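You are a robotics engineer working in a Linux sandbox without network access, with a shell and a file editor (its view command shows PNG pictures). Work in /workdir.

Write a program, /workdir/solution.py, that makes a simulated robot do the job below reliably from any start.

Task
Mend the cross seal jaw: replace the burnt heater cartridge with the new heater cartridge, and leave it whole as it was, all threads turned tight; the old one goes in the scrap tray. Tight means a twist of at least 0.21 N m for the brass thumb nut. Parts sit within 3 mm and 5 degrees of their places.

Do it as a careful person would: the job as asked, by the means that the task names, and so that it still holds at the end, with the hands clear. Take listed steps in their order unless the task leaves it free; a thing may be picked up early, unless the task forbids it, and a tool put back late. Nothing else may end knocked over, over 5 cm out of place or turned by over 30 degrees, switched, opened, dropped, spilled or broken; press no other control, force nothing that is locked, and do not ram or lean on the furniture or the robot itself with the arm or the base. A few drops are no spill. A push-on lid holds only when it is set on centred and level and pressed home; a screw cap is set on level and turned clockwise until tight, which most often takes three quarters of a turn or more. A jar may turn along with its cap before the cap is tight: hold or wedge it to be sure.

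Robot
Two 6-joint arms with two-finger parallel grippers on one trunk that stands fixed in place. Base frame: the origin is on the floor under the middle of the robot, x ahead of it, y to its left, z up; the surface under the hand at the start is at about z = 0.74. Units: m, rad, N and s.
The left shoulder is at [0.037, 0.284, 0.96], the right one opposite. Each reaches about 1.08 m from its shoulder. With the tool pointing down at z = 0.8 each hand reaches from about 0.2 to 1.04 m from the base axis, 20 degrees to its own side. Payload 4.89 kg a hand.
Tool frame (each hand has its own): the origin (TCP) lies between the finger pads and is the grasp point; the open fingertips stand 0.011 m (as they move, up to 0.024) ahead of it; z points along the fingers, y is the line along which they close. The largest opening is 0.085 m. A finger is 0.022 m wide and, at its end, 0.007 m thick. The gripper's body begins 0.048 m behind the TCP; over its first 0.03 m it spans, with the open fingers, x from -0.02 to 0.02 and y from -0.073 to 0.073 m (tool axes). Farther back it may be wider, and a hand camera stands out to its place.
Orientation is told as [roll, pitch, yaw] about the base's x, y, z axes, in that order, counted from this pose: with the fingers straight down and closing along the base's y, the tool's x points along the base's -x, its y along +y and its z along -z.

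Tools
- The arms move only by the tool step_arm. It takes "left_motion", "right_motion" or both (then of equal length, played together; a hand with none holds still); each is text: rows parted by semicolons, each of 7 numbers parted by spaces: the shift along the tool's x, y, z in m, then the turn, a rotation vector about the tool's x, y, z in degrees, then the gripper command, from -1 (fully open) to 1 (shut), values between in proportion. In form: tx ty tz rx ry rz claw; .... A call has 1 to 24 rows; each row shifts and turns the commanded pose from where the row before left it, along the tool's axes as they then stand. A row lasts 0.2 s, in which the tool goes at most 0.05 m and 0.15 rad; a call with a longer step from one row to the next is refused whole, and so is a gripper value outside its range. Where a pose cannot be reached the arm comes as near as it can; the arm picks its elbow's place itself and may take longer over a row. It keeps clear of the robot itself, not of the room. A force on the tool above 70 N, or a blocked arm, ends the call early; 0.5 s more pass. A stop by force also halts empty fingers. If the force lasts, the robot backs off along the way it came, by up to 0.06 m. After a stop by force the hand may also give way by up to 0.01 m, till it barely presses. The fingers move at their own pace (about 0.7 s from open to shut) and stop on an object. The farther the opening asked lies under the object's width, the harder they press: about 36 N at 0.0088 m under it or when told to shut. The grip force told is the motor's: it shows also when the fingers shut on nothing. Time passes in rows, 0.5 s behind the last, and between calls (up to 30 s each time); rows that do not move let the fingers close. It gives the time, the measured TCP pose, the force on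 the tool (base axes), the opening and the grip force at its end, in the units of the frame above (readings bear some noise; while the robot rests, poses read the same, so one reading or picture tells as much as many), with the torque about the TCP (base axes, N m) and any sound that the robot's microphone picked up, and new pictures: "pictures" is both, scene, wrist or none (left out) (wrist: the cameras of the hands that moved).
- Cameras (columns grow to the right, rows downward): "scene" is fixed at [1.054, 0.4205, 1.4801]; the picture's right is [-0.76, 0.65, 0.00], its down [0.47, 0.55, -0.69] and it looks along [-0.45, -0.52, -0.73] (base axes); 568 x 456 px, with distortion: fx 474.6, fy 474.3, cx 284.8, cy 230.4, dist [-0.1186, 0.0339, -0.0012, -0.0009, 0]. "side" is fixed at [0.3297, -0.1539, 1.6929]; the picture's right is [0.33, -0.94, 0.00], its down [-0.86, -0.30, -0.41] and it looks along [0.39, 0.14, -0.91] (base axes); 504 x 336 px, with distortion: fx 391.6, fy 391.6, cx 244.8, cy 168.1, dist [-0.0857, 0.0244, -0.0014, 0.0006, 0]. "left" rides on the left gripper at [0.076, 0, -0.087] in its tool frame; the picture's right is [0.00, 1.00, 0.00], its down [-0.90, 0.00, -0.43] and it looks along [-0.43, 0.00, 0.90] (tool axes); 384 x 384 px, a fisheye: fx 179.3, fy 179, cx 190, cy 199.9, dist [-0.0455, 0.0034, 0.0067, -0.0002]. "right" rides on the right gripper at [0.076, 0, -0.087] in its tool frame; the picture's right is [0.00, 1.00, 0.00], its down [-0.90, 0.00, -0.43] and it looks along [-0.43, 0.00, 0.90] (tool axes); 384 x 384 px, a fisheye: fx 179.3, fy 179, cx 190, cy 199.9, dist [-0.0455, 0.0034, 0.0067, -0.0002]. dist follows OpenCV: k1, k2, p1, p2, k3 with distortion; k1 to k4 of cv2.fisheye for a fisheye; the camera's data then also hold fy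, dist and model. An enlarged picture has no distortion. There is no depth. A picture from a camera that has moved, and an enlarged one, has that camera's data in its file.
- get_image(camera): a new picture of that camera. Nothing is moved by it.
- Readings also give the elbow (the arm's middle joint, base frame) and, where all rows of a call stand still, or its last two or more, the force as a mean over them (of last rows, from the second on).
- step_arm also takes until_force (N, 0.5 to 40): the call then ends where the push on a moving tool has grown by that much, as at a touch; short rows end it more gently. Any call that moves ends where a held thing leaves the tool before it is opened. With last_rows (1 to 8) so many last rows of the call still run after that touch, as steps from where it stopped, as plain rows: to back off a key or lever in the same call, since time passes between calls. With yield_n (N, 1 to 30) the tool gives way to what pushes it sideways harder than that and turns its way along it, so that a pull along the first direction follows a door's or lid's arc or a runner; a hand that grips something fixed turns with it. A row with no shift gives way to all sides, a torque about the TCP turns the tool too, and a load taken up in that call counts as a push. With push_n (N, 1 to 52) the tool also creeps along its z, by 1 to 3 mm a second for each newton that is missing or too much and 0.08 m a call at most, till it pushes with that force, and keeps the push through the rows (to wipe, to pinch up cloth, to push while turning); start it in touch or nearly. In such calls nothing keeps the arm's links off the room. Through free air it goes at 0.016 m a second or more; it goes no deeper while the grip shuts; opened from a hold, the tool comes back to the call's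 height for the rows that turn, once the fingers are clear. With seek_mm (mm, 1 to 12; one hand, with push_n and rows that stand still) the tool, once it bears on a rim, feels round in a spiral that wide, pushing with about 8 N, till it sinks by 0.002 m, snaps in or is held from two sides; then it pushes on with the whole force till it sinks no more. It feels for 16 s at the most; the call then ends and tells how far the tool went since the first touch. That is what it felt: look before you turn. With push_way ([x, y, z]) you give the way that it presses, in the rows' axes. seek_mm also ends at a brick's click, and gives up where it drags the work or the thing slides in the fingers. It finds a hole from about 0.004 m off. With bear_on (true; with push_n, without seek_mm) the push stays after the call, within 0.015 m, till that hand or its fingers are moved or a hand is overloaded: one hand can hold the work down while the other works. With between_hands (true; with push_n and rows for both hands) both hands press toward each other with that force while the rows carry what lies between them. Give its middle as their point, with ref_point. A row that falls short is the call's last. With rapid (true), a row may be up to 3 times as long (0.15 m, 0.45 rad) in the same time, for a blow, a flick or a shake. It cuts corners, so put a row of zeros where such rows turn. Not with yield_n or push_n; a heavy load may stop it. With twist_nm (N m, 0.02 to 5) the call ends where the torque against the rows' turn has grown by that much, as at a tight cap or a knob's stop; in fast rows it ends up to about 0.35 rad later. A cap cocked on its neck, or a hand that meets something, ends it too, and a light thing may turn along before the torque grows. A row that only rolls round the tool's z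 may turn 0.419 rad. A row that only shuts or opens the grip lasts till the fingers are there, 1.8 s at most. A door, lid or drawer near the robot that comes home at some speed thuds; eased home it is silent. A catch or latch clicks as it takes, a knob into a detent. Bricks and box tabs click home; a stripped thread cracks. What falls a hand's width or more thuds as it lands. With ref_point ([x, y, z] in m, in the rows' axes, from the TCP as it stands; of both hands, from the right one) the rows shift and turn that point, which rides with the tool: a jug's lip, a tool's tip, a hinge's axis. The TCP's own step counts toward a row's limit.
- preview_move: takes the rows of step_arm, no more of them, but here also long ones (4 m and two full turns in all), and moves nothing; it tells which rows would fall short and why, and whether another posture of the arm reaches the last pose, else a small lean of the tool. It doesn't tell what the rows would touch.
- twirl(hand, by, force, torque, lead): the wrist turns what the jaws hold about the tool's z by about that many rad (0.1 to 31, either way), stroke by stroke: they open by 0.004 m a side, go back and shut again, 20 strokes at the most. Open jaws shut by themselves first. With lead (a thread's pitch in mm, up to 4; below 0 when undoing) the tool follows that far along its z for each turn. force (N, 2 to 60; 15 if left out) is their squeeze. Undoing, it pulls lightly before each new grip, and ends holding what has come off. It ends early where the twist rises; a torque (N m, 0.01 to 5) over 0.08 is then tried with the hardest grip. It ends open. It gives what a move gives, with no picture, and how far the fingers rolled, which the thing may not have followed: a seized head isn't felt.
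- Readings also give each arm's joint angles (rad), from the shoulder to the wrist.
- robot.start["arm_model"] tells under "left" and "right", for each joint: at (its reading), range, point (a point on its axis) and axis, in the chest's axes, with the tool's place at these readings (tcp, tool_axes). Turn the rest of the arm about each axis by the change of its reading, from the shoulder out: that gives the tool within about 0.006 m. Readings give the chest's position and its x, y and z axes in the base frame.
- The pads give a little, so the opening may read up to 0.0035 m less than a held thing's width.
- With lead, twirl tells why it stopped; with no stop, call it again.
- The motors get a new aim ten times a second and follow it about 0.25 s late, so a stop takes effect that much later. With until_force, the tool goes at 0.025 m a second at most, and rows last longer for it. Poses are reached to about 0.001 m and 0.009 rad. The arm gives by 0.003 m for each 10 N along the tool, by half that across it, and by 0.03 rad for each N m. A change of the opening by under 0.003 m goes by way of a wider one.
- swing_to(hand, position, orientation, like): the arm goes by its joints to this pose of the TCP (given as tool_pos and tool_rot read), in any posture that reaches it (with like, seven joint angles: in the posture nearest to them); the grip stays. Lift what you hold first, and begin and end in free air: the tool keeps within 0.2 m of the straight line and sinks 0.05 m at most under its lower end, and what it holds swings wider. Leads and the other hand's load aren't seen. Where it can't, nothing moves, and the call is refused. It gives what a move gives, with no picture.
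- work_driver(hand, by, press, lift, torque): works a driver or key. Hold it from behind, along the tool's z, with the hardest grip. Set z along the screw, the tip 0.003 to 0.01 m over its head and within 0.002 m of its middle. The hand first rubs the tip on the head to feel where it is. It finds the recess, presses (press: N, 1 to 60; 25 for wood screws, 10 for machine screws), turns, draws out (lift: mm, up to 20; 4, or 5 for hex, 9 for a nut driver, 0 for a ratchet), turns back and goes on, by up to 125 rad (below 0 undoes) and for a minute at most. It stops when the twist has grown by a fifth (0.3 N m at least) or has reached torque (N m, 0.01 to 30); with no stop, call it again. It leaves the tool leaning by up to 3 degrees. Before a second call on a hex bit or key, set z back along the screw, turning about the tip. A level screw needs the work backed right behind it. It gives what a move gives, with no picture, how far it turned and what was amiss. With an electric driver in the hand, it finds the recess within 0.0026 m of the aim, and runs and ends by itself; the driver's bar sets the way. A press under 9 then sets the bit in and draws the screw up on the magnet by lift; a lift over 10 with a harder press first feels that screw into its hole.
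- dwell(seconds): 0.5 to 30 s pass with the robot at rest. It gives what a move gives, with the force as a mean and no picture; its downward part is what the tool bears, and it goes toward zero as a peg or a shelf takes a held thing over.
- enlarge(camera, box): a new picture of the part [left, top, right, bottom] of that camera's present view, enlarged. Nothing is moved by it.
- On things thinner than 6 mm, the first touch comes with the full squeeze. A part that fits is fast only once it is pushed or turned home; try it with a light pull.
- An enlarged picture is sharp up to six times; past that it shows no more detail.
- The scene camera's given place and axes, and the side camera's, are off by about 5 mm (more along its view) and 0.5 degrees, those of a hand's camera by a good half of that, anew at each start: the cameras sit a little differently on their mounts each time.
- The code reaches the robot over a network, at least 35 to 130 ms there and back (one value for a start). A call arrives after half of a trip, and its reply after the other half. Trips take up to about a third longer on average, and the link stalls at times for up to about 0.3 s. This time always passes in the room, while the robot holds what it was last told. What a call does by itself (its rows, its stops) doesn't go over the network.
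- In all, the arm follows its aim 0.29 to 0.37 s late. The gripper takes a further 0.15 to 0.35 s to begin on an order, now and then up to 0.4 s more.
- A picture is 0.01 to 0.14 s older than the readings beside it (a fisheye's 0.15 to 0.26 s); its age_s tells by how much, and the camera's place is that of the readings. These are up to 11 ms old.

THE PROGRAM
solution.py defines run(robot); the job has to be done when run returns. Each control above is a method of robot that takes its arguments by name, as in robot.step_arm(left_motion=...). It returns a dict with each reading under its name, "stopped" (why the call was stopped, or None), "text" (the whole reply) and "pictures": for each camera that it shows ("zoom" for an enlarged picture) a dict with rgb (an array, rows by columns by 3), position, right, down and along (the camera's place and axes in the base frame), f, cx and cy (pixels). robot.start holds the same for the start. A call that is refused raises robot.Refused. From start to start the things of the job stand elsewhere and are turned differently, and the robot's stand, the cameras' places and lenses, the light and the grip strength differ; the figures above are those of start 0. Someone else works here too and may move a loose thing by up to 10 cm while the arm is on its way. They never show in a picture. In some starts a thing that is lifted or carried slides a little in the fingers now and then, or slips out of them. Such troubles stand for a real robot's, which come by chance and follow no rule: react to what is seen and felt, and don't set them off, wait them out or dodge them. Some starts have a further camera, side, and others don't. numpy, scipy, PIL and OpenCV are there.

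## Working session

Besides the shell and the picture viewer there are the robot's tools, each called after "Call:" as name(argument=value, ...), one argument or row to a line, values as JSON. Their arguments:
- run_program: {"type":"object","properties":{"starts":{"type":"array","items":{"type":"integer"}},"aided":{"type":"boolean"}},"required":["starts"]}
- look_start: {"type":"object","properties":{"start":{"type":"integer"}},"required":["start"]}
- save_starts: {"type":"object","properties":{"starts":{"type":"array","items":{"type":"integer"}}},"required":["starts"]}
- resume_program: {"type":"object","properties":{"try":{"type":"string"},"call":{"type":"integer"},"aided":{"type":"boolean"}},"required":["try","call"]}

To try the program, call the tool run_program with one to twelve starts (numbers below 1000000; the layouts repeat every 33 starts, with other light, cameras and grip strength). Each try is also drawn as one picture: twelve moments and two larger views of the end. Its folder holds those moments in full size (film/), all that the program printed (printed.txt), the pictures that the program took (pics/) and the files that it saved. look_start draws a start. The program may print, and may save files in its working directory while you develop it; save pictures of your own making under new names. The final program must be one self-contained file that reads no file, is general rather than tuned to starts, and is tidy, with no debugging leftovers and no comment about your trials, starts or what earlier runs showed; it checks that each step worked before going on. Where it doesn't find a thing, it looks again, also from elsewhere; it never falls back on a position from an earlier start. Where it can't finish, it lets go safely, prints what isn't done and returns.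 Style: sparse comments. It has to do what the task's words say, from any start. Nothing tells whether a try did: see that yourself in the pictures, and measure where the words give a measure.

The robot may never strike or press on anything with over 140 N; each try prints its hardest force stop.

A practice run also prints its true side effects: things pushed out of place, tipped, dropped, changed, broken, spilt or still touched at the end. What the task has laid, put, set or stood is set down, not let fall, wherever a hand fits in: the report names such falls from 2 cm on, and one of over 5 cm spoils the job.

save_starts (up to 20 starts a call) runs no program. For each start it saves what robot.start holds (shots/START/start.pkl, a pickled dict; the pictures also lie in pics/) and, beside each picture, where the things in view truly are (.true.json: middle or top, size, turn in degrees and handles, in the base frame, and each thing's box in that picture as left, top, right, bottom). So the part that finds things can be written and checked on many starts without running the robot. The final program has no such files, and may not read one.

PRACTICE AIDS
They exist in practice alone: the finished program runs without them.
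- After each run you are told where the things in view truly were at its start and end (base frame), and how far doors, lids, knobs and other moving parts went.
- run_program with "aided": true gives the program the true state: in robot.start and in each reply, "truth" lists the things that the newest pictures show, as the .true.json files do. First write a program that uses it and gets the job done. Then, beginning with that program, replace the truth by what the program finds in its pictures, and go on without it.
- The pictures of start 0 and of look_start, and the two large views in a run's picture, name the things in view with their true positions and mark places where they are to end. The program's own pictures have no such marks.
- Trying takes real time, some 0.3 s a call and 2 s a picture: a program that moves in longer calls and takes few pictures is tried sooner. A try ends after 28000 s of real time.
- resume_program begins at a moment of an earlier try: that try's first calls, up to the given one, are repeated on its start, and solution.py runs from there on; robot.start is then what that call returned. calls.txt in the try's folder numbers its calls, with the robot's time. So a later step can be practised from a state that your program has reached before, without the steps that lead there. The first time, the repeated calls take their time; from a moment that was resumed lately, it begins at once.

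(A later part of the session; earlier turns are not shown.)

```bash
cd /workdir; wc -l dev/main.py; sed -n 1,420p dev/main.py
```

```text
974 dev/main.py
"""Replaces the heater cartridge of a cross seal jaw.

A pose is x, y, z, yaw in the base frame, with z at the thing's underside.
"""
from collections import namedtuple

import cv2
import numpy as np
from scipy import ndimage
from scipy.spatial.transform import Rotation as Rot

TABLE = 0.74
HOVER = TABLE + 0.13
CAMERA = np.array([0.076, 0, -0.087])
DOWN = np.diag([-1.0, 1.0, -1.0])
TIP = 0.0239
BLOCK_TOP = 0.036
STUD = 0.068
STUD_TOP = 0.08
THREAD = 0.0082
PITCH = 0.00125
STROKE = 5.9
TWIST = 0.35
CELL = 0.005
GRID = np.stack(np.meshgrid(np.arange(0.35, 1.1, CELL), np.arange(-0.45, 0.65, CELL), [TABLE], indexing='ij'), -1)[:, :, 0]
VANTAGES = [(0.70, 0.12, 1.06), (0.82, 0.20, 1.05), (0.72, -0.08, 1.05), (0.76, 0.38, 1.05), (0.56, 0.15, 1.05)]

norm = np.linalg.norm


class Failed(Exception):
    """The job cannot go on."""


class Retry(Exception):
    """A step went wrong and may be begun again."""


class Slipped(Retry):
    def __init__(self, thing):
        super().__init__('the %s slipped out of the fingers' % thing.name)
        self.thing = thing


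def rz(angle):
    return Rot.from_rotvec([0, 0, angle]).as_matrix()


def nearest(angle, to=0.0, period=np.pi):
    return to + (angle - to + period / 2) % period - period / 2


def placed(points, pose):
    return points @ rz(pose[3]).T + pose[:3]


def box(length, width, low, high):
    return np.array([[x * length / 2, y * width / 2, z] for x in (-1, 1) for y in (-1, 1) for z in (low, high)])


def drum(radius, low, high):
    t = np.linspace(0, 2 * np.pi, 40, endpoint=False)
    return np.vstack([np.c_[radius * np.cos(t), radius * np.sin(t), np.full(40, z)] for z in (low, high)])


def roller(radius, length):
    return drum(radius, -length / 2, length / 2)[:, ::-1] + [0, 0, radius]


# body is the convex shape seen in that colour; grip is the TCP's height over the underside
Kind = namedtuple('Kind', 'colour body length width height grip')
JAW = Kind('red', box(0.22, 0.09, 0.0045, 0.012), 0.22, 0.09, 0.012, 0.046)
TRAY = Kind('orange', box(0.178, 0.118, 0.003, 0.031), 0.18, 0.12, 0.032, None)
NUT = Kind('brass', drum(0.0148, 0.006, 0.017), 0.03, 0.03, 0.017, 0.026)
BUSH = Kind('grey', drum(0.011, 0.0005, 0.0155), 0.022, 0.022, 0.016, 0.0265)
BAR = Kind('grey', box(0.16, 0.034, 0.0135, 0.014), 0.16, 0.034, 0.017, 0.0265)
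NEW = Kind('grey', roller(0.0054, 0.0945) + [0, 0, 0.0006], 0.1, 0.012, 0.012, 0.0256)
BURNT = Kind('dark', roller(0.0058, 0.08), 0.1, 0.012, 0.012, 0.0256)


class Thing:
    def __init__(self, name, kind, home=None, fitted=False):
        self.name, self.kind, self.fitted = name, kind, fitted
        self.home = None if home is None else np.array(home)
        self.pose, self.askew, self.missed = None, False, []

    def misses_at(self, pose):
        return sum(norm(pose[:2] - place) < 0.008 for place in self.missed)

    def distance(self, points):
        """From the thing's footprint."""
        local = np.abs((points - self.pose[:3]) @ rz(self.pose[3]))[..., :2]
        return norm(np.maximum(local - [self.kind.length / 2, self.kind.width / 2], 0), axis=-1)


# Seeing

class View:
    def __init__(self, pic, hand):
        self.pic, self.pos, self.rot, self.width = pic, hand.pos, hand.rot, hand.width
        self.rgb = pic['rgb'].astype(np.float32) + 4
        self.set_mount(hand.mount)
        if hand.wood is None:
            hand.wood = np.median(self.rgb[60:220, 100:280], (0, 1))
        tint = np.log(self.rgb / hand.wood)
        table = np.ptp(tint, axis=-1) < 0.15
        self.wood = np.median(self.rgb[table], 0) if table.mean() > 0.1 else hand.wood

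    def set_mount(self, mount):
        self.calibrated = mount.any()
        self.eye = self.pos + self.rot @ (CAMERA + mount[:3])
        self.axes = Rot.from_rotvec(self.rot @ mount[3:]).apply([self.pic[k] for k in ('right', 'down', 'along')])

    def pixels(self, points):
        pic = self.pic
        x, y, z = np.moveaxis((points - self.eye) @ self.axes.T, -1, 0)
        if pic.get('model') == 'fisheye':
            r = np.hypot(x, y) + 1e-9
            t = np.arctan2(r, z)
            k = t * np.polyval([*pic['dist'][::-1], 1], t * t) / r
        else:
            k = 1 / np.maximum(z, 1e-3)
        return np.stack([pic['f'] * k * x + pic['cx'], pic.get('fy', pic['f']) * k * y + pic['cy']], -1)

    def sees(self, points):
        """Which points lie in the picture and not behind the fingers."""
        uv = self.pixels(points)
        ok = ((uv > 2) & (uv < np.array(self.rgb.shape[1::-1]) - 3)).all(-1)
        if self.pic.get('model') == 'fisheye':
            ok &= np.hypot(uv[..., 0] - self.pic['cx'], uv[..., 1] - self.pic['cy']) < 0.97 * self.pic['f']
        eye = (self.eye - self.pos) @ self.rot
        x, y, z = np.moveaxis((points - self.eye) @ self.rot, -1, 0)
        x = np.minimum(x, -1e-9)
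        enter = (0.0125 - eye[0]) / x
        leave = np.minimum(np.minimum((-0.012 - eye[0]) / x, 1), (0.025 - eye[2]) / np.maximum(z, 1e-9))
        depth = eye[2] + enter * z
        between = (np.abs(eye[1] + leave * y) < self.width / 2 - 0.001) & (depth > -0.025)
        return ok & ((enter > 1) | (depth > 0.026) | between)

    def likeness(self, colour):
        """About 1 where a pixel has that colour and 0 on the table."""
        r, g, b = np.moveaxis(self.rgb / self.wood, -1, 0)
        red, yellow, grey = (r - g) / (r + g) / 0.25, (g - b) / (g + b) / 0.22, (b - r) / (b + r) / 0.19
        dark = (0.8 - (r + g + b) / 3) / 0.4
        value = {'red': red - np.maximum(yellow, 0),
                 'orange': np.minimum(red * 1.5, yellow * 1.5),
                 'brass': yellow - np.maximum(2 * red - 0.8, 0),
                 'grey': grey,
                 'dark': dark,
                 'any': np.max([red, yellow, grey], 0)}[colour]
        return np.clip(value, -0.2, 1.2)

    @staticmethod
    def sample(image, uv):
        uv = uv.astype(np.float32)
        return cv2.remap(image, uv[..., 0], uv[..., 1], cv2.INTER_LINEAR, borderMode=cv2.BORDER_REPLICATE)


def outline(view, body, pose):
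    """Points of a convex body along its outline in the picture, and the outward directions there."""
    uv = view.pixels(placed(body, pose))
    hull = cv2.convexHull(uv.astype(np.float32), returnPoints=False)[:, 0]
    after = np.roll(hull, -1)
    side = uv[after] - uv[hull]
    length = norm(side, axis=1) + 1e-9
    end = np.cumsum(length)
    at = np.linspace(0, end[-1], 160, endpoint=False)
    i = np.searchsorted(end, at)
    back = ((end[i] - at) / length[i])[:, None]
    return back * body[hull[i]] + (1 - back) * body[after[i]], side[i][:, ::-1] * [1, -1] / length[i, None]


def behind_jaw(points, eye):
    """Which points of the plate the parts above it may hide, in the jaw's frame."""
    hit = np.zeros(len(points), bool)
    for z in np.arange(0.014, 0.09, 0.006):
        x, y, _ = np.abs(points + (eye - points) * ((z - points[:, 2]) / (eye[2] - points[:, 2]))[:, None]).T
        hit |= (x < 0.09) & (y < 0.023) if z < 0.055 else np.hypot(x - STUD, y) < 0.018
    return hit


class Edges:
    """Where a thing's colour ends in a picture, searched within span of its expected outline."""

    def __init__(self, view, kind, pose, span):
        points, normal = outline(view, kind.body, pose)
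        seen = view.sees(placed(points, pose))
        if kind is JAW:
            seen &= ~behind_jaw(points, (view.eye - pose[:3]) @ rz(pose[3]))
        uv = view.pixels(placed(points, pose))
        scale = view.pic['f'] / ((pose[:3] - view.eye) @ view.axes[2])
        reach = np.clip(span * scale, 2.5, 60)
        steps = np.arange(-reach - 2, reach + 2.01, 0.5)
        across = view.sample(view.likeness(kind.colour), uv[:, None] + normal[:, None] * steps[:, None])
        fall = -ndimage.gaussian_filter1d(across, 2.0, axis=1, order=1, mode='nearest')
        best = 4 + np.argmax(fall[:, 4:-4] * (1 - 0.4 * (steps[4:-4] / reach) ** 2), 1)
        a, b, c = (fall[np.arange(len(best)), best + k] for k in (-1, 0, 1))
        shift = steps[best] + np.clip(0.25 * (c - a) / np.maximum(2 * b - a - c, 1e-6), -0.5, 0.5)
        good = seen & (b > 0.035)
        axis = np.diff(view.pixels(placed(np.array([[0, 0, 0], [0.01, 0, 0]]), pose)), axis=0)[0]
        ends = [normal @ axis * way > 0.7 * norm(axis) for way in (-1, 1) if kind.length > 3 * kind.width]
        self.ends = [end[good] / max(end.sum(), 1) for end in ends]
        self.view, self.expected = view, max(seen.sum(), 60)
        self.points, self.found, self.normal = points[good], (uv + normal * shift[:, None])[good], normal[good] / scale

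    def miss(self, pose):
        return ((self.view.pixels(placed(self.points, pose)) - self.found) * self.normal).sum(1)

    def quality(self, pose, within):
        """The share of the outline that fits; of a long thing both ends must fit too."""
        miss = np.abs(self.miss(pose))
        return min([(miss < within).sum() / self.expected] + [2 * end @ (miss < 1.5 * within) for end in self.ends])


def solve(residual, x, scale, spread):
    """Robust Gauss-Newton; spread is how far from zero each unknown is expected to lie."""
    prior = (0.001 / np.array(spread)) ** 2
    for _ in range(4):
        r = residual(x)
        jac = np.stack([residual(x + d) - r for d in np.eye(len(x)) * 1e-5], 1) / 1e-5
        weighed = jac.T / (1 + (r / scale) ** 2)
        x = x - np.linalg.solve(weighed @ jac + np.diag(prior), weighed @ r + prior * x)
    return x


def fit(view, kind, pose):
    """Lays the thing's outline on the picture: gives its pose and the share of the outline that fits."""
    turn = 1e-6 if kind.length == kind.width else 1
    z, height = pose[2], 1e-7 if view.calibrated or kind.width < 0.05 else 0.003
    for span in (0.008, 0.005, 0.003, 0.002):
        found = Edges(view, kind, pose, span)
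        pose = pose + solve(lambda x: found.miss(pose + x), np.zeros(4), span / 3, [0.02, 0.02, height, turn])
    return np.array([*pose[:2], z, pose[3]]), found.quality(pose, 0.002 if kind is TRAY else 0.0012)


def calibrate(views, pose):
    """How the camera sits on its mount, from several views of the jaw's plate."""
    def misses(x):
        for view in views:
            view.set_mount(x[4:])
        return np.concatenate([edges.miss(pose + x[:4]) for edges in found])

    x = np.zeros(10)
    for span in (0.008, 0.005, 0.003, 0.002, 0.002):
        found = [Edges(view, JAW, pose + x[:4], span) for view in views]
        x = solve(misses, x, span / 4, [1, 1, 1e-7, 1] + [0.003] * 3 + [0.005] * 3)
    misses(x)
    return x[4:], pose + x[:4], min(edges.quality(pose + x[:4], 0.0007) for edges in found)


def candidates(view, kind, centre, half, level=TABLE):
    """Places where a patch of the thing's shape and colour stands out, as (score, pose)."""
    cell = 0.004 if kind.width > 0.05 else 0.0025
    t = np.arange(-half, half, cell)
    grid = np.stack(np.meshgrid(centre[0] + t, centre[1] + t, [level + 0.7 * kind.height], indexing='ij'), -1)[:, :, 0]
    uv, seen = view.pixels(grid), view.sees(grid).astype(np.float32)
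    own, other, grey = (np.clip(view.sample(view.likeness(c), uv), 0, 1) * seen for c in (kind.colour, 'any', 'grey'))
    around = np.maximum(own, (1 if kind is JAW else 0.5) * other) + 0.3 * (1 - seen)

    def mean(image, mask):
        return cv2.filter2D(image, -1, (mask / mask.sum()).astype(np.float32), borderType=cv2.BORDER_CONSTANT)

    n = int((np.hypot(kind.length, kind.width) / 2 + 0.02) / cell)
    x, y = np.mgrid[-n:n + 1, -n:n + 1] * cell
    is_round = kind.length == kind.width
    gap = 0.008 if kind.width > 0.05 else 0.003
    best, angle = np.zeros_like(own), np.zeros_like(own)
    for yaw in [0] if is_round else np.radians(np.arange(-90, 90, 6)):
        u, v = x * np.cos(yaw) + y * np.sin(yaw), y * np.cos(yaw) - x * np.sin(yaw)
        along, aside = np.abs(u) - kind.length / 2, np.abs(v) - kind.width / 2
        out = np.hypot(u, v) - kind.width / 2 if is_round else np.maximum(along, aside)
        rim = (out > gap) & (out < gap + 0.008)
        inside = mean(own, (out < 0) & (out > -0.02))
        ends = along > aside
        sides = [mean(around, rim & part) for part in (ends & (u > 0), ends & (u < 0), ~ends & (v > 0), ~ends & (v < 0))]
        score = inside - 0.5 * np.max(sides, 0) - 0.5 * np.mean(sides, 0)
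        angle[score > best] = yaw
        best = np.maximum(best, score)
    best *= mean(grey + 0.7 * (1 - seen), np.ones((int(0.1 / cell),) * 2)) < 0.55
    peaks = np.argwhere((best == ndimage.maximum_filter(best, int(max(0.03, kind.length / 2) / cell))) & (best > 0.2))
    return [(best[i, j], np.array([*grid[i, j, :2], TABLE, angle[i, j]])) for i, j in peaks]


# Moving

class Hand:
    def __init__(self, robot, side):
        self.robot, self.side = robot, side
        self.sign = 1 if side == 'left' else -1
        self.base = np.array([0.06, 0.42 * self.sign])
        self.mount, self.wood, self.lens = np.zeros(6), None, None
        self.held, self.offset, self.claw, self.yaw = None, np.zeros(3), -1.0, 0.0
        self.read(robot.start)
        self.take_measured()

    def read(self, reply):
        self.pos = np.array(reply[self.side + '_tool_pos'])
        self.rot = Rot.from_euler('xyz', reply[self.side + '_tool_rot']).as_matrix() @ DOWN
        self.force = np.array(reply.get(self.side + '_mean force', reply[self.side + '_ft_force']))
        self.width = reply[self.side + '_width']
        self.wrist = reply[self.side + '_joint angles'][-1]
        self.stopped = reply.get('stopped') or ''

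    def measured_yaw(self, near):
        return nearest(np.arctan2(-self.rot[0, 1], self.rot[1, 1]), near, 2 * np.pi)

    def take_measured(self):
        self.aim, self.axes, self.yaw = self.pos.copy(), self.rot.copy(), self.measured_yaw(self.yaw)

    def radius(self, point):
        return norm(np.asarray(point)[..., :2] - self.base, axis=-1)

    def reaches(self, point):
        return self.radius(point) < 0.915

    def within_reach(self, point):
        point = np.array(point, float)
        limit = np.hypot(np.sqrt(0.812 ** 2 - (point[2] - 0.718) ** 2) + 0.1, 0.134)
        point[:2] = self.base + (point[:2] - self.base) * min(1, limit / self.radius(point))
        return point

    def play(self, rows, **options):
        text = ';'.join(' '.join('%.6f' % v for v in (*row, self.claw)) for row in rows)
        self.read(self.robot.step_arm(**{self.side + '_motion': text}, **options))

    def go(self, point=None, yaw=None, step=0.04, turn=0.14, rest=0, lean=0.0, **options):
        """Moves in a straight line; False if the move was stopped on the way."""
        point = self.aim if point is None else self.within_reach(point)
        yaw = self.yaw if yaw is None else yaw
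        if abs(yaw - self.yaw) > 0.6 and not lean:
            self.roll(yaw - self.yaw)
        tilt = rz(-self.yaw) @ self.axes
        bend = Rot.from_matrix(tilt.T @ DOWN @ Rot.from_rotvec([0, lean, 0]).as_matrix()).as_rotvec()
        count = int(np.ceil(max(1, norm(point - self.aim) / step, (abs(yaw - self.yaw) + norm(bend)) / turn)))
        shift, swing = (point - self.aim) / count, (yaw - self.yaw) / count
        for first in range(0, count, 20):
            rows, axes = [], self.axes
            for i in range(first + 1, min(first + 20, count) + 1):
                ahead = rz(self.yaw + swing * (i - first)) @ tilt @ Rot.from_rotvec(bend * i / count).as_matrix()
                rows.append([*shift @ axes, *Rot.from_matrix(axes.T @ ahead).as_rotvec(degrees=True)])
                axes = ahead
            done = len(rows)
            self.play(rows + [[0] * 6] * (rest if first + 20 >= count else 0), **options)
            if self.stopped:
                done = np.clip((self.pos - self.aim) @ shift / max(shift @ shift, 1e-12), 0, done)
            self.aim, self.axes, self.yaw = self.aim + shift * done, axes, self.yaw + swing * done
            if 'measured' in self.stopped:
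                self.take_measured()
            self.check_held()
            if self.stopped:
                return False
        return True

    def roll(self, angle, rise=0.0, **options):
        """Turns about the tool's axis, anticlockwise from above; False if stopped on the way."""
        count = int(np.ceil(max(abs(angle), 1e-3) / 0.41))
        wrist = self.wrist
        self.play([[0, 0, -rise, 0, 0, 0]] + [[0, 0, 0, 0, 0, -np.degrees(angle / count)]] * count, **options)
        if self.stopped:
            angle = self.measured_yaw(self.yaw + self.sign * (self.wrist - wrist)) - self.yaw
        self.aim, self.axes, self.yaw = self.aim + [0, 0, rise], self.axes @ rz(-angle), self.yaw + angle
        if 'measured' in self.stopped:
            self.take_measured()
        self.check_held()
        return not self.stopped

    def wind(self, wrist):
        self.roll(self.sign * (wrist - self.wrist))

    def rise(self, by, **options):
        return self.go(self.aim + [0, 0, by], **options)

    def settle(self, point, **options):
        """Goes to a point and takes out what the arm misses it by."""
        point = self.within_reach(point)
        if not self.go(point, **options):
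            return False
        for _ in range(3):
            miss, slew = self.pos - point, self.measured_yaw(self.yaw) - self.yaw
            if norm(miss[:2]) < 0.0006 and abs(miss[2]) < 0.001 and abs(slew) < 0.008:
                break
            self.aim, self.axes = self.aim + 0.7 * miss, rz(0.7 * slew) @ self.axes
            self.go(point, lean=options.get('lean', 0.0))
        return True

    def touch(self, z, force=4):
        """Sinks toward z; True if it met something before."""
        return not self.go([*self.aim[:2], z], step=0.005, until_force=force)

    def bear(self, depth=0.002):
        self.go([*self.aim[:2], self.pos[2] - depth], rest=2)

    def fingers(self, opening):
        self.claw = 1 - 2 * min(opening, 0.085) / 0.085
        self.play([[0] * 6])
        if 'measured' in self.stopped:
            self.take_measured()

    def let_go(self):
        self.held = None
        self.fingers(self.width + 0.014)
        self.go([*self.aim[:2], max(self.aim[2], HOVER)])

    def check_held(self):
        if self.held and (self.width < self.grasped - 0.004 or 'left the tool' in self.stopped):
            thing = self.held
            thing.pose = np.array([*self.pos[:2], TABLE, nearest(self.yaw)])
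            self.held = None
            self.fingers(self.grasped + 0.012)
            raise Slipped(thing)

    def travel(self, point, yaw=None, **options):
        """Goes to a point over the table by way of a safe height."""
        if self.aim[2] < HOVER - 0.005:
            self.go([*self.aim[:2], HOVER])
        if not self.held:
            self.claw = -1.0
        if not self.go(point, yaw, **options):
            raise Retry('the way of the %s hand was blocked' % self.side)
```

```bash
cd /workdir; sed -n 420,1000p dev/main.py
```

```text
    def withdraw(self):
        rest = np.array([0.48, 0.36 * self.sign, 1.05])
        if self.aim[2] < TABLE + 0.2:
            self.go([*self.aim[:2], TABLE + 0.2])
        if norm(self.aim - rest) > 0.01:
            self.go(rest, 0)

    def picture(self):
        self.lens = View(self.robot.get_image(camera=self.side)['pictures'][self.side], self)
        return self.lens

    def closeup(self, centre, radius):
        lens = self.lens or self.picture()
        points = (centre + drum(radius, 0, 0.02) - self.pos) @ self.rot @ lens.rot.T + lens.pos
        uv = lens.pixels(points)
        half = min(max(np.ptp(uv, axis=0).max() / 2, 32), 130)
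        middle = np.clip((uv.min(0) + uv.max(0)) / 2, half, 383 - half)
        reply = self.robot.enlarge(camera=self.side, box=[int(v) for v in (*middle - half, *middle + half)])
        return View(reply['pictures']['zoom'], self)


class Job:
    def __init__(self, robot):
        self.robot = robot
        self.left, self.right = Hand(robot, 'left'), Hand(robot, 'right')
        self.jaw, self.tray = Thing('jaw', JAW), Thing('scrap tray', TRAY)
        self.new = Thing('new cartridge', NEW, (0, 0, 0.032))
        self.burnt = Thing('burnt cartridge', BURNT, (0, 0, 0.032), True)
        self.bar = Thing('crimp bar', BAR, (0, 0, BLOCK_TOP), True)
        self.bushes = [Thing('ceramic bush', BUSH, (x, 0, 0.05), True) for x in (-STUD, STUD)]
        self.nuts = [Thing('thumb nut', NUT, (x, 0, 0.066), True) for x in (-STUD, STUD)]
        self.parts = [self.new, self.burnt, self.bar, *self.bushes, *self.nuts]
        self.table = np.zeros(GRID.shape[:2], bool)
        self.dragged, self.doubt = np.zeros(2), False

    def other(self, hand):
        return self.right if hand is self.left else self.left

    def home(self, part):
        return np.r_[placed(part.home, self.jaw.pose), self.jaw.pose[3]]

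    def studs(self):
        return np.array([self.home(nut)[:2] for nut in self.nuts])

    def lying(self, but):
        return [t for t in (self.jaw, self.tray, *self.parts) if t is not but and t.pose is not None and not t.fitted]

    # Finding

    def overlook(self, hand, point):
        hand.travel(point, 0, rest=4)
        view = hand.picture()
        other = ndimage.uniform_filter(view.sample(view.likeness('any'), view.pixels(GRID)), 2)
        self.table |= view.sees(GRID) & (other < 0.45)
        return view

    def spot(self, view, thing, tried=(), level=TABLE):
        """The likeliest place of a thing in a picture."""
        last = thing.pose
        alike = [t for t in self.parts if t is not thing and t.kind.colour == thing.kind.colour]
        lying = [t for t in alike if t in self.lying(thing)]
        fitted = [view.pixels(self.home(t)[:3]) for t in alike if t.fitted and t.kind is thing.kind]
        ranked = [(score - (0 if last is None else norm(pose[:2] - last[:2])), pose)
                  for score, pose in candidates(view, thing.kind, view.pos, 0.45, level)
                  if all(norm(pose[:2] - old[:2]) > 0.015 for old in tried)
                  and all(t.distance(pose[:3]) > 0.004 for t in lying)
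                  and all(norm(view.pixels(pose[:3]) - uv) > 0.05 * view.pic['f'] for uv in fitted)]
        if ranked:
            pose = max(ranked, key=lambda item: item[0])[1]
            pose[3] = nearest(pose[3], 0 if last is None else last[3])
            return pose

    def inspect(self, hand, thing, pose, over=None):
        """Measures a thing from close above; None if it isn't there."""
        kind = thing.kind
        point = pose[:3] if over is None else placed(over, pose)
        yaw = pose[3] if abs(pose[3]) < 1.9 else nearest(pose[3])
        hand.travel([*point[:2], HOVER + (0.05 if kind is TRAY else 0)], yaw, rest=4)
        view = hand.closeup(pose[:3], np.hypot(kind.length, kind.width) / 2 + 0.02)
        pose, quality = fit(view, kind, pose)
        if quality > 0.55:
            return pose

    def search(self, hand, thing):
        tried = []
        places = [] if thing.pose is None else [(*thing.pose[:2], 1.0)]
        places += [(x, y if hand is self.left else y - 0.3, z) for x, y, z in VANTAGES]
        for place in places:
            view = self.overlook(hand, place)
            for _ in range(2):
                guess = self.spot(view, thing, tried)
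                if guess is None:
                    break
                pose = self.inspect(hand, thing, guess)
                if pose is not None:
                    return pose
                tried.append(guess)

    def feel(self, hand, thing):
        """Finds a part that does not lie flat on the table: its place from straight above, its height by touch."""
        tried = [place for place in thing.missed if thing.misses_at(place) > 2]
        for _ in range(3):
            pose = thing.pose
            for radius in (0.16, 0.1):
                yaw = nearest(np.arctan2(*(pose[:2] - hand.base)[::-1]) + np.pi / 2)
                hand.travel([*(pose[:2] + CAMERA[0] * rz(yaw)[:2, 0]), 0.95], yaw, rest=4)
                pose = self.spot(hand.closeup(pose[:3], radius), thing, tried, TABLE + 0.02)
                if pose is None:
                    return None
            top = self.height(hand, self.clear_of_block(pose))
            if top > TABLE + 0.008:
                return np.r_[pose[:2], max(top - thing.kind.height, TABLE), nearest(pose[3])]
            tried.append(pose)

    def clear_of_block(self, pose):
        """Where the shut fingers can come down on something that lies beside the jaw's block."""
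        x, y, _ = (pose[:3] - self.jaw.pose[:3]) @ rz(self.jaw.pose[3])
        if abs(x) < 0.1 and 0.022 < abs(y) < 0.03:
            y = np.sign(y) * 0.03
        return np.r_[placed(np.array([x, y, 0]), self.jaw.pose), pose[3]]

    def height(self, hand, pose, expected=None):
        """Feels how high the top of something is."""
        hand.travel([*pose[:2], HOVER], nearest(pose[3], nearest(hand.yaw)))
        hand.fingers(0)
        if expected is not None:
            hand.go([*pose[:2], min(expected + TIP + 0.022, HOVER)])
        hand.touch(TABLE + TIP + 0.003, 3)
        hand.bear(0.0015)
        top = hand.pos[2] - TIP
        hand.go([*hand.aim[:2], HOVER])
        return top

    def look(self, hand, thing, over=None):
        """Brings the hand over a thing and its pose up to date."""
        thing.askew = False
        for _ in range(4):
            last = thing.pose
            pose = None if last is None else self.inspect(hand, thing, np.r_[last[:2], TABLE, last[3]], over)
            if pose is not None and norm(pose[:2] - last[:2]) < 0.006:
                thing.pose = pose
                return
            if pose is None:
                pose = self.search(hand, thing)
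            if pose is None:
                break
            thing.pose = pose
        pose = self.feel(hand, thing) if thing in self.parts and thing.pose is not None else None
        if pose is None:
            raise Failed('the %s was not found' % thing.name)
        thing.pose, thing.askew = pose, True

    def find_tray(self):
        for hand in (self.right, self.left):
            self.other(hand).withdraw()
            self.tray.pose = self.search(hand, self.tray)
            if self.tray.pose is not None:
                return
        raise Failed('the scrap tray was not found')

    def survey(self):
        self.right.withdraw()
        for place in VANTAGES[:2]:
            view = self.overlook(self.left, place)
            for thing in (self.jaw, self.new):
                if thing.pose is None:
                    thing.pose = self.spot(view, thing)
        self.look(self.left, self.jaw)
        views = []
        for y, z, yaw in ((0, 0, 0), (0.09, 0.03, 0), (-0.09, 0.03, 0), (0, 0.1, 0), (0, 0.1, 1.6), (0, 0, 1.6), (0, 0, -1.6)):
            self.left.travel(self.jaw.pose[:3] + [0, y, HOVER - TABLE + z], yaw, rest=5)
            views.append(self.left.closeup(self.jaw.pose[:3], 0.13))
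        mount, pose, quality = calibrate(views, self.jaw.pose)
        if quality < 0.6:
            raise Retry('the views of the jaw do not agree')
        self.left.mount, self.jaw.pose = mount, pose
        self.look(self.left, self.new)

    def room(self, but):
        """How far each place on the table is from its edges and from other things."""
        table = self.table.copy()
        for thing in self.lying(None):
            table |= thing.distance(GRID) < 0.03
        table = ndimage.binary_fill_holes(table)
        edge = ndimage.distance_transform_edt(np.pad(table, 1))[1:-1, 1:-1] * CELL - 0.02
        return np.min([edge] + [t.distance(GRID) for t in self.lying(but)], 0)

    def free_place(self, thing, hands):
        room, best = self.room(thing), (np.inf, None)
        start = hands[0]
        cost = norm(GRID[..., :2] - start.pos[:2], axis=-1)
        for hand in hands:
            cost = cost + 20 * np.maximum(hand.radius(GRID) - 0.83, 0)
        for yaw in (nearest(start.yaw), -1.2, -0.6, 0, 0.6, 1.2):
            ends = np.linspace(-0.5, 0.5, 5)[:, None] * (thing.kind.length - thing.kind.width) * rz(yaw)[:2, 0] / CELL
            clear = np.min([ndimage.shift(room, end, order=0) for end in ends], 0)
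            total = cost + 8 * np.maximum(0.06 - clear, 0) + 0.02 * abs(yaw - start.yaw)
            i = np.unravel_index(total.argmin(), total.shape)
            if total[i] < best[0]:
                best = total[i], np.r_[GRID[i], yaw]
        return best[1]

    # Taking and setting down

    def close_on(self, hand, thing, width):
        """Comes down open from above and shuts on the thing."""
        point = thing.pose[:3] + [0, 0, thing.kind.grip]
        thing.missed.append(point[:2])
        hand.fingers(width + 0.013)
        hand.go([*point[:2], HOVER])
        if not thing.askew:
            hand.go(point + [0, 0, 0.028], step=0.02)
        if thing.askew or thing.fitted and width < 0.02:
            hand.settle([*point[:2], hand.aim[2]])
            hand.touch(max(point[2] - 0.003, TABLE + thing.kind.grip), 3)
            hand.bear(0)
        elif not hand.settle(point + [0, 0, 0.002], step=0.005, until_force=6) or not hand.go(point):
            raise Retry('the fingers met something on the way to the %s' % thing.name)
        hand.fingers(0)
        if not (0.01 if thing.askew else width - 0.004) < hand.width < width + 0.004:
            hand.fingers(width + 0.013)
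            raise Retry('the fingers missed the %s' % thing.name)
        thing.missed.clear()
        hand.offset = (thing.pose[:3] - hand.pos) @ hand.rot * [1, 0, 1]

    def draw_up(self, hand):
        """Raises the held part off the jaw, giving way to the studs."""
        thing = hand.held
        for _ in range(8):
            if hand.go([*hand.aim[:2], TABLE + STUD_TOP + thing.kind.grip + 0.004], step=0.005, until_force=11):
                break
            hand.go(hand.aim + np.r_[hand.force[:2], 0] * 0.00015, rest=2)
            if hand.force[2] < -16:
                hand.bear(0.001)
                hand.let_go()
                raise Retry('the %s is stuck' % thing.name)

    def lift(self, hand, thing):
        hand.held, hand.grasped = thing, hand.width
        if thing.fitted and thing.kind.width < 0.02:
            hand.rise(0.016, step=0.008)
        else:
            if thing.fitted or thing.askew:
                self.draw_up(hand)
            hand.go([*hand.aim[:2], HOVER], step=0.025)
        thing.fitted = False

    def is_fast(self, hand):
        """A light pull tells whether the gripped nut is on its thread."""
        back = hand.aim
        fast = not hand.rise(0.006, step=0.002, until_force=5)
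        hand.go(back)
        return fast

    def regrip(self, hand, wrist):
        hand.fingers(NUT.width + 0.01)
        hand.wind(wrist)
        hand.fingers(0)
        if abs(hand.width - NUT.width) > 0.004:
            raise Retry('the fingers missed the thumb nut')

    def unscrew(self, hand):
        for stroke in range(12):
            hand.roll(STROKE, PITCH * STROKE / (2 * np.pi))
            if (stroke + 1) * PITCH * STROKE / (2 * np.pi) > THREAD and not self.is_fast(hand):
                return
            self.regrip(hand, -STROKE / 2)
        raise Retry('a thumb nut does not come off')

    def nudge(self, hand, thing):
        """Draws a part away from its neighbours with the fingertips on its top; a cartridge rolls half as far."""
        rolls = thing.kind.width < 0.02
        ways = [rz(thing.pose[3] + turn)[:, 1] for turn in np.linspace(0, 2 * np.pi, 2 if rolls else 8, endpoint=False)]
        room = self.room(thing) - np.maximum(hand.radius(GRID) - 0.88, 0)
        way = max(ways, key=lambda w: room[norm(GRID - thing.pose[:3] * [1, 1, 0] - 0.04 * w - [0, 0, TABLE], axis=-1) < 0.02].sum())
        start = self.clear_of_block(thing.pose)
        hand.travel([*start[:2], HOVER], start[3])
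        hand.fingers(0)
        hand.touch(TABLE + TIP + 0.003, 3)
        z = hand.pos[2] - (0.004 if thing is self.bar else 0.0015)
        for stroke in [0.008] * 4 if rolls else [0.03]:
            hand.go([*hand.aim[:2], z], step=0.003, rest=1)
            hand.go(hand.aim + way * stroke, step=0.003, rest=1)
            hand.rise(0.006)
            hand.go(hand.aim - way * stroke / 2)

    def pick(self, hand, thing):
        """Takes a part from where it is; False if it must be looked for anew."""
        if thing.fitted:
            self.look(hand, self.jaw, thing.home)
            thing.pose = self.home(thing)
            if thing.misses_at(thing.pose) > 1:
                thing.fitted = False
                return False
        else:
            self.look(hand, thing)
        if not hand.reaches(thing.pose):
            return False
        if not thing.fitted and thing.misses_at(thing.pose) % 2:
            thing.missed.append(thing.pose[:2])
            self.nudge(hand, thing)
            return False
        threaded = thing.fitted and thing.kind is NUT
        if threaded:
            hand.wind(-STROKE / 2)
        else:
            hand.go(yaw=nearest(thing.pose[3], hand.yaw))
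        self.close_on(hand, thing, thing.kind.width)
        if threaded:
            self.unscrew(hand)
        self.lift(hand, thing)
        return True

    def fetch(self, hand, thing):
        """Ends with the part squarely in this hand, by way of the table and the other hand if need be."""
        for _ in range(6):
            self.bring_near()
            taker = self.left if thing.fitted else hand
            if not thing.fitted and not hand.reaches(thing.pose):
                taker = min(self.left, self.right, key=lambda h: h.radius(thing.pose))
            self.other(taker).withdraw()
            if self.pick(taker, thing):
                if taker is hand and not thing.askew:
                    return
                self.park(taker, hand)
        raise Retry('the %s could not be taken' % thing.name)

    def carry(self, hand, pose):
        """A cartridge from the pocket is held by its top only, so it leaves the jaw sideways and stays low."""
        if hand.aim[2] < HOVER - 0.005 and self.jaw.distance(hand.aim) == 0:
            across = rz(self.jaw.pose[3])[:, 1]
            hand.go(hand.aim + np.copysign(0.085, (pose[:3] - hand.aim) @ across) * across, step=0.03)
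            line = np.linspace(hand.aim[:2], pose[:2], 20)
            if norm(line[:, None] - self.studs(), axis=-1).min() > 0.07 and hand.go([*pose[:2], hand.aim[2]], pose[3]):
                return
        hand.travel([*pose[:2], HOVER], pose[3])

    def set_down(self, hand, pose, slack=0.008):
        thing, z = hand.held, pose[2] + hand.held.kind.grip
        self.carry(hand, pose)
        hand.go([*pose[:2], z + (0.055 if thing.askew else 0.035)])
        hand.touch(z - 0.008, 3)
        hand.bear(0.001)
        if hand.pos[2] > z + slack:
            self.table &= norm(GRID[..., :2] - pose[:2], axis=-1) > 0.03
            return False
        thing.pose = np.r_[(hand.pos + hand.rot @ hand.offset)[:2], pose[2:]]
        hand.let_go()
        return True

    def park(self, hand, *others):
        for slack in (0.008, 0.008, 0.03, 0.03):
            if self.set_down(hand, self.free_place(hand.held, (hand, *others)), slack):
                return
        raise Failed('there is no free place for the %s' % hand.held.name)

    # Fitting

    def sink(self, hand, z, slack):
        """Lowers the held part to z, giving way to what guides it; False if it stands over slack higher."""
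        for _ in range(8):
            before = hand.pos[2]
            hand.touch(z - 0.006, 5)
            if hand.pos[2] < z - 0.004:
                raise Retry('the jaw is not under the %s' % hand.held.name)
            hand.bear()
            if hand.pos[2] < z + 0.0016 or before - hand.pos[2] < 0.0006 and norm(hand.force[:2]) < 2.5:
                break
            hand.go(hand.aim + np.r_[hand.force[:2], 0] * 0.00015)
        return hand.pos[2] < z + slack

    def insert(self, hand, entry, seat, slack):
        """Feels the held part into its place on the jaw; entry and seat are heights of its underside."""
        thing = hand.held
        aim = self.home(thing)[:3] - hand.rot @ hand.offset
        entry, seat = (TABLE + z + hand.offset[2] for z in (entry, seat))
        hand.go([*aim[:2], min(hand.aim[2], entry + 0.02)], step=0.02)
        for x, y in ((0, 0), (2, 0), (-2, 0), (0, 2), (0, -2), (4, 0), (-4, 0)):
            point = aim + hand.rot @ [x / 1000, y / 1000, 0]
            hand.settle([*point[:2], entry + 0.008], step=0.008)
            if self.sink(hand, max(seat, TABLE + BLOCK_TOP + TIP), slack):
                return
            hand.go([*hand.aim[:2], entry + 0.009], step=0.006)
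        raise Retry('the %s did not go into its place' % thing.name)

    def mount(self, hand):
        thing = hand.held
        self.look(hand, self.jaw, thing.home)
        if not hand.reaches(self.home(thing)):
            raise Retry('the jaw is out of reach')
        hand.go(yaw=nearest(self.jaw.pose[3], hand.yaw))
        if thing.kind is NUT:
            hand.wind(STROKE / 2)
            self.insert(hand, STUD_TOP, thing.home[2] + THREAD, 0.0035)
            hand.roll(-STROKE, -PITCH * STROKE / (2 * np.pi))
            if not self.is_fast(hand):
                raise Retry('the thumb nut did not take the thread')
            hand.held, thing.fitted = None, True
            self.screw_down(hand)
        else:
            self.insert(hand, BLOCK_TOP if thing is self.new else STUD_TOP, thing.home[2], 0.0075)
            hand.bear(0)
            thing.fitted = True
        hand.let_go()

    def screw_down(self, hand):
        for _ in range(8):
            self.regrip(hand, STROKE / 2)
            if not hand.roll(-STROKE, -PITCH * STROKE / (2 * np.pi), twist_nm=0.15):
                break
        for _ in range(4):
            hand.fingers(NUT.width + 0.01)
            hand.wind(0.5)
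            hand.read(self.robot.twirl(hand=hand.side, by=2.0, force=40, torque=TWIST, lead=PITCH * 1000))
            hand.yaw += hand.sign * (hand.wrist - 0.5)
            hand.take_measured()
            if 'torque asked' in hand.stopped:
                return
        raise Retry('a thumb nut does not get tight')

    def sits(self, part):
        """Feels whether the top of a fitted part is as high as it should be."""
        top = self.home(part)[2] + part.kind.height
        spots = {self.new: (-0.036, 0.036), self.bar: (0,)}.get(part, [part.home[0]])
        poses = [np.r_[placed(np.array([x, 0, 0]), self.jaw.pose), self.jaw.pose[3]] for x in spots]
        return all(abs(self.height(self.left, pose, top) - top) < 0.002 for pose in poses)

    # The jaw itself

    def drag(self, move):
        jaw = self.jaw
        ends = np.array([jaw.pose[:2], jaw.pose[:2] + move])
        hand = self.left if self.left.radius(ends).max() < 0.905 else min(self.left, self.right, key=lambda h: h.radius(ends).max())
        self.other(hand).withdraw()
        self.look(hand, jaw)
        if not hand.reaches(jaw.pose):
            raise Failed('the jaw is out of reach')
        hand.go(yaw=nearest(jaw.pose[3], hand.yaw))
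        self.close_on(hand, jaw, 0.04)
        start = hand.pos
        hand.go(hand.aim + np.r_[move, 0], step=0.006, rest=2)
        jaw.pose[:2] += (hand.pos - start)[:2]
        self.dragged += (hand.pos - start)[:2]
        hand.go(hand.pos, rest=2)
        hand.let_go()

    def bring_near(self):
        """Slides the jaw toward the left arm if a stud is at the end of its reach."""
        hand, jaw = self.left, self.jaw
        if hand.radius(self.studs()).max() < 0.9:
            return
        room, near = self.room(jaw), GRID[..., :2] - jaw.pose[:2]
        moves = [m for m in near[norm(near, axis=-1) < 0.14][::3] if hand.radius(self.studs() + m).max() < 0.885]
        if not moves:
            raise Failed('the jaw is out of reach')

        def cost(move):
            swept = np.min([jaw.distance(GRID - np.r_[move * k, 0]) for k in (0.5, 1)], 0) == 0
            return norm(move) + 4 * max(0.03 - room[swept].min(), 0)

        self.drag(min(moves, key=cost))

    def put_back(self):
        if norm(self.dragged) > 0.005:
            self.drag(-self.dragged)

    # The steps

    def take_off(self, thing):
        self.fetch(self.left, thing)
        self.park(self.left)

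    def put_on(self, thing):
        if thing.fitted:
            self.take_off(thing)
        if thing is self.bar and self.doubt:
            self.look(self.left, self.jaw)
            if not (self.new.fitted and self.sits(self.new)):
                self.put_on(self.new)
        self.fetch(self.left, thing)
        self.mount(self.left)
        if thing.kind is not BUSH and not self.sits(thing):
            raise Retry('the %s does not sit right' % thing.name)

    def in_tray(self):
        ends = placed(box(BURNT.length, 0, 0, 0), self.burnt.pose)
        return not self.burnt.fitted and self.tray.distance(ends).max() == 0

    def scrap(self):
        hand = self.left if self.left.radius(self.tray.pose) < 0.86 else min(self.left, self.right, key=lambda h: h.radius(self.tray.pose))
        if self.burnt.missed and self.in_tray():
            return
        if self.burnt.fitted:
            self.fetch(self.left, self.burnt)
            self.park(self.left, hand)
        self.fetch(hand, self.burnt)
        self.look(hand, self.tray)
        if not self.set_down(hand, np.r_[self.tray.pose[:2], TABLE + 0.004, nearest(self.tray.pose[3], hand.yaw)]):
            raise Retry('the burnt cartridge did not reach the floor of the tray')
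        self.look(hand, self.tray)
        if not self.in_tray():
            raise Retry('the burnt cartridge is not in the tray')

    def free_hands(self):
        for hand in (self.left, self.right):
            if hand.held:
                try:
                    if hand.aim[2] < HOVER - 0.005:
                        self.draw_up(hand)
                        hand.go([*hand.aim[:2], HOVER])
                    self.park(hand)
                except Retry as trouble:
                    print(trouble)
            if hand.aim[2] < HOVER - 0.005:
                hand.let_go()

    def attempt(self, step, *args):
        for tries in range(10):
            self.doubt = tries > 0
            try:
                return step(*args)
            except Retry as trouble:
                print('%s; trying again' % trouble)
                if isinstance(trouble, Slipped):
                    part = trouble.thing
                    part.fitted = norm(part.pose[:2] - self.home(part)[:2]) < 0.01
                    part.missed = [self.home(part)[:2]] if part.fitted else []
                self.free_hands()
        raise Failed('it went wrong again and again')

    def steps(self):
        yield 'find the scrap tray', self.find_tray
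        yield 'find the jaw and the new cartridge', self.survey
        for thing in (*self.nuts, *self.bushes, self.bar):
            yield 'take off the ' + thing.name, self.take_off, thing
        yield 'put the burnt cartridge in the scrap tray', self.scrap
        for thing in (self.new, self.bar, *self.bushes, *self.nuts):
            yield 'fit the ' + thing.name, self.put_on, thing
        yield 'put the jaw back where it stood', self.put_back


def run(robot):
    job = Job(robot)
    steps = list(job.steps())
    try:
        while steps:
            job.attempt(*steps[0][1:])
            steps.pop(0)
        print('Done: the new cartridge is in, both nuts are tight, the burnt one is in the scrap tray.')
    except (Failed, robot.Refused) as trouble:
        print('Stopped: %s. Not done: %s.' % (trouble, '; '.join(step[0] for step in steps)))
    job.free_hands()
    job.right.withdraw()
    job.left.withdraw()
```

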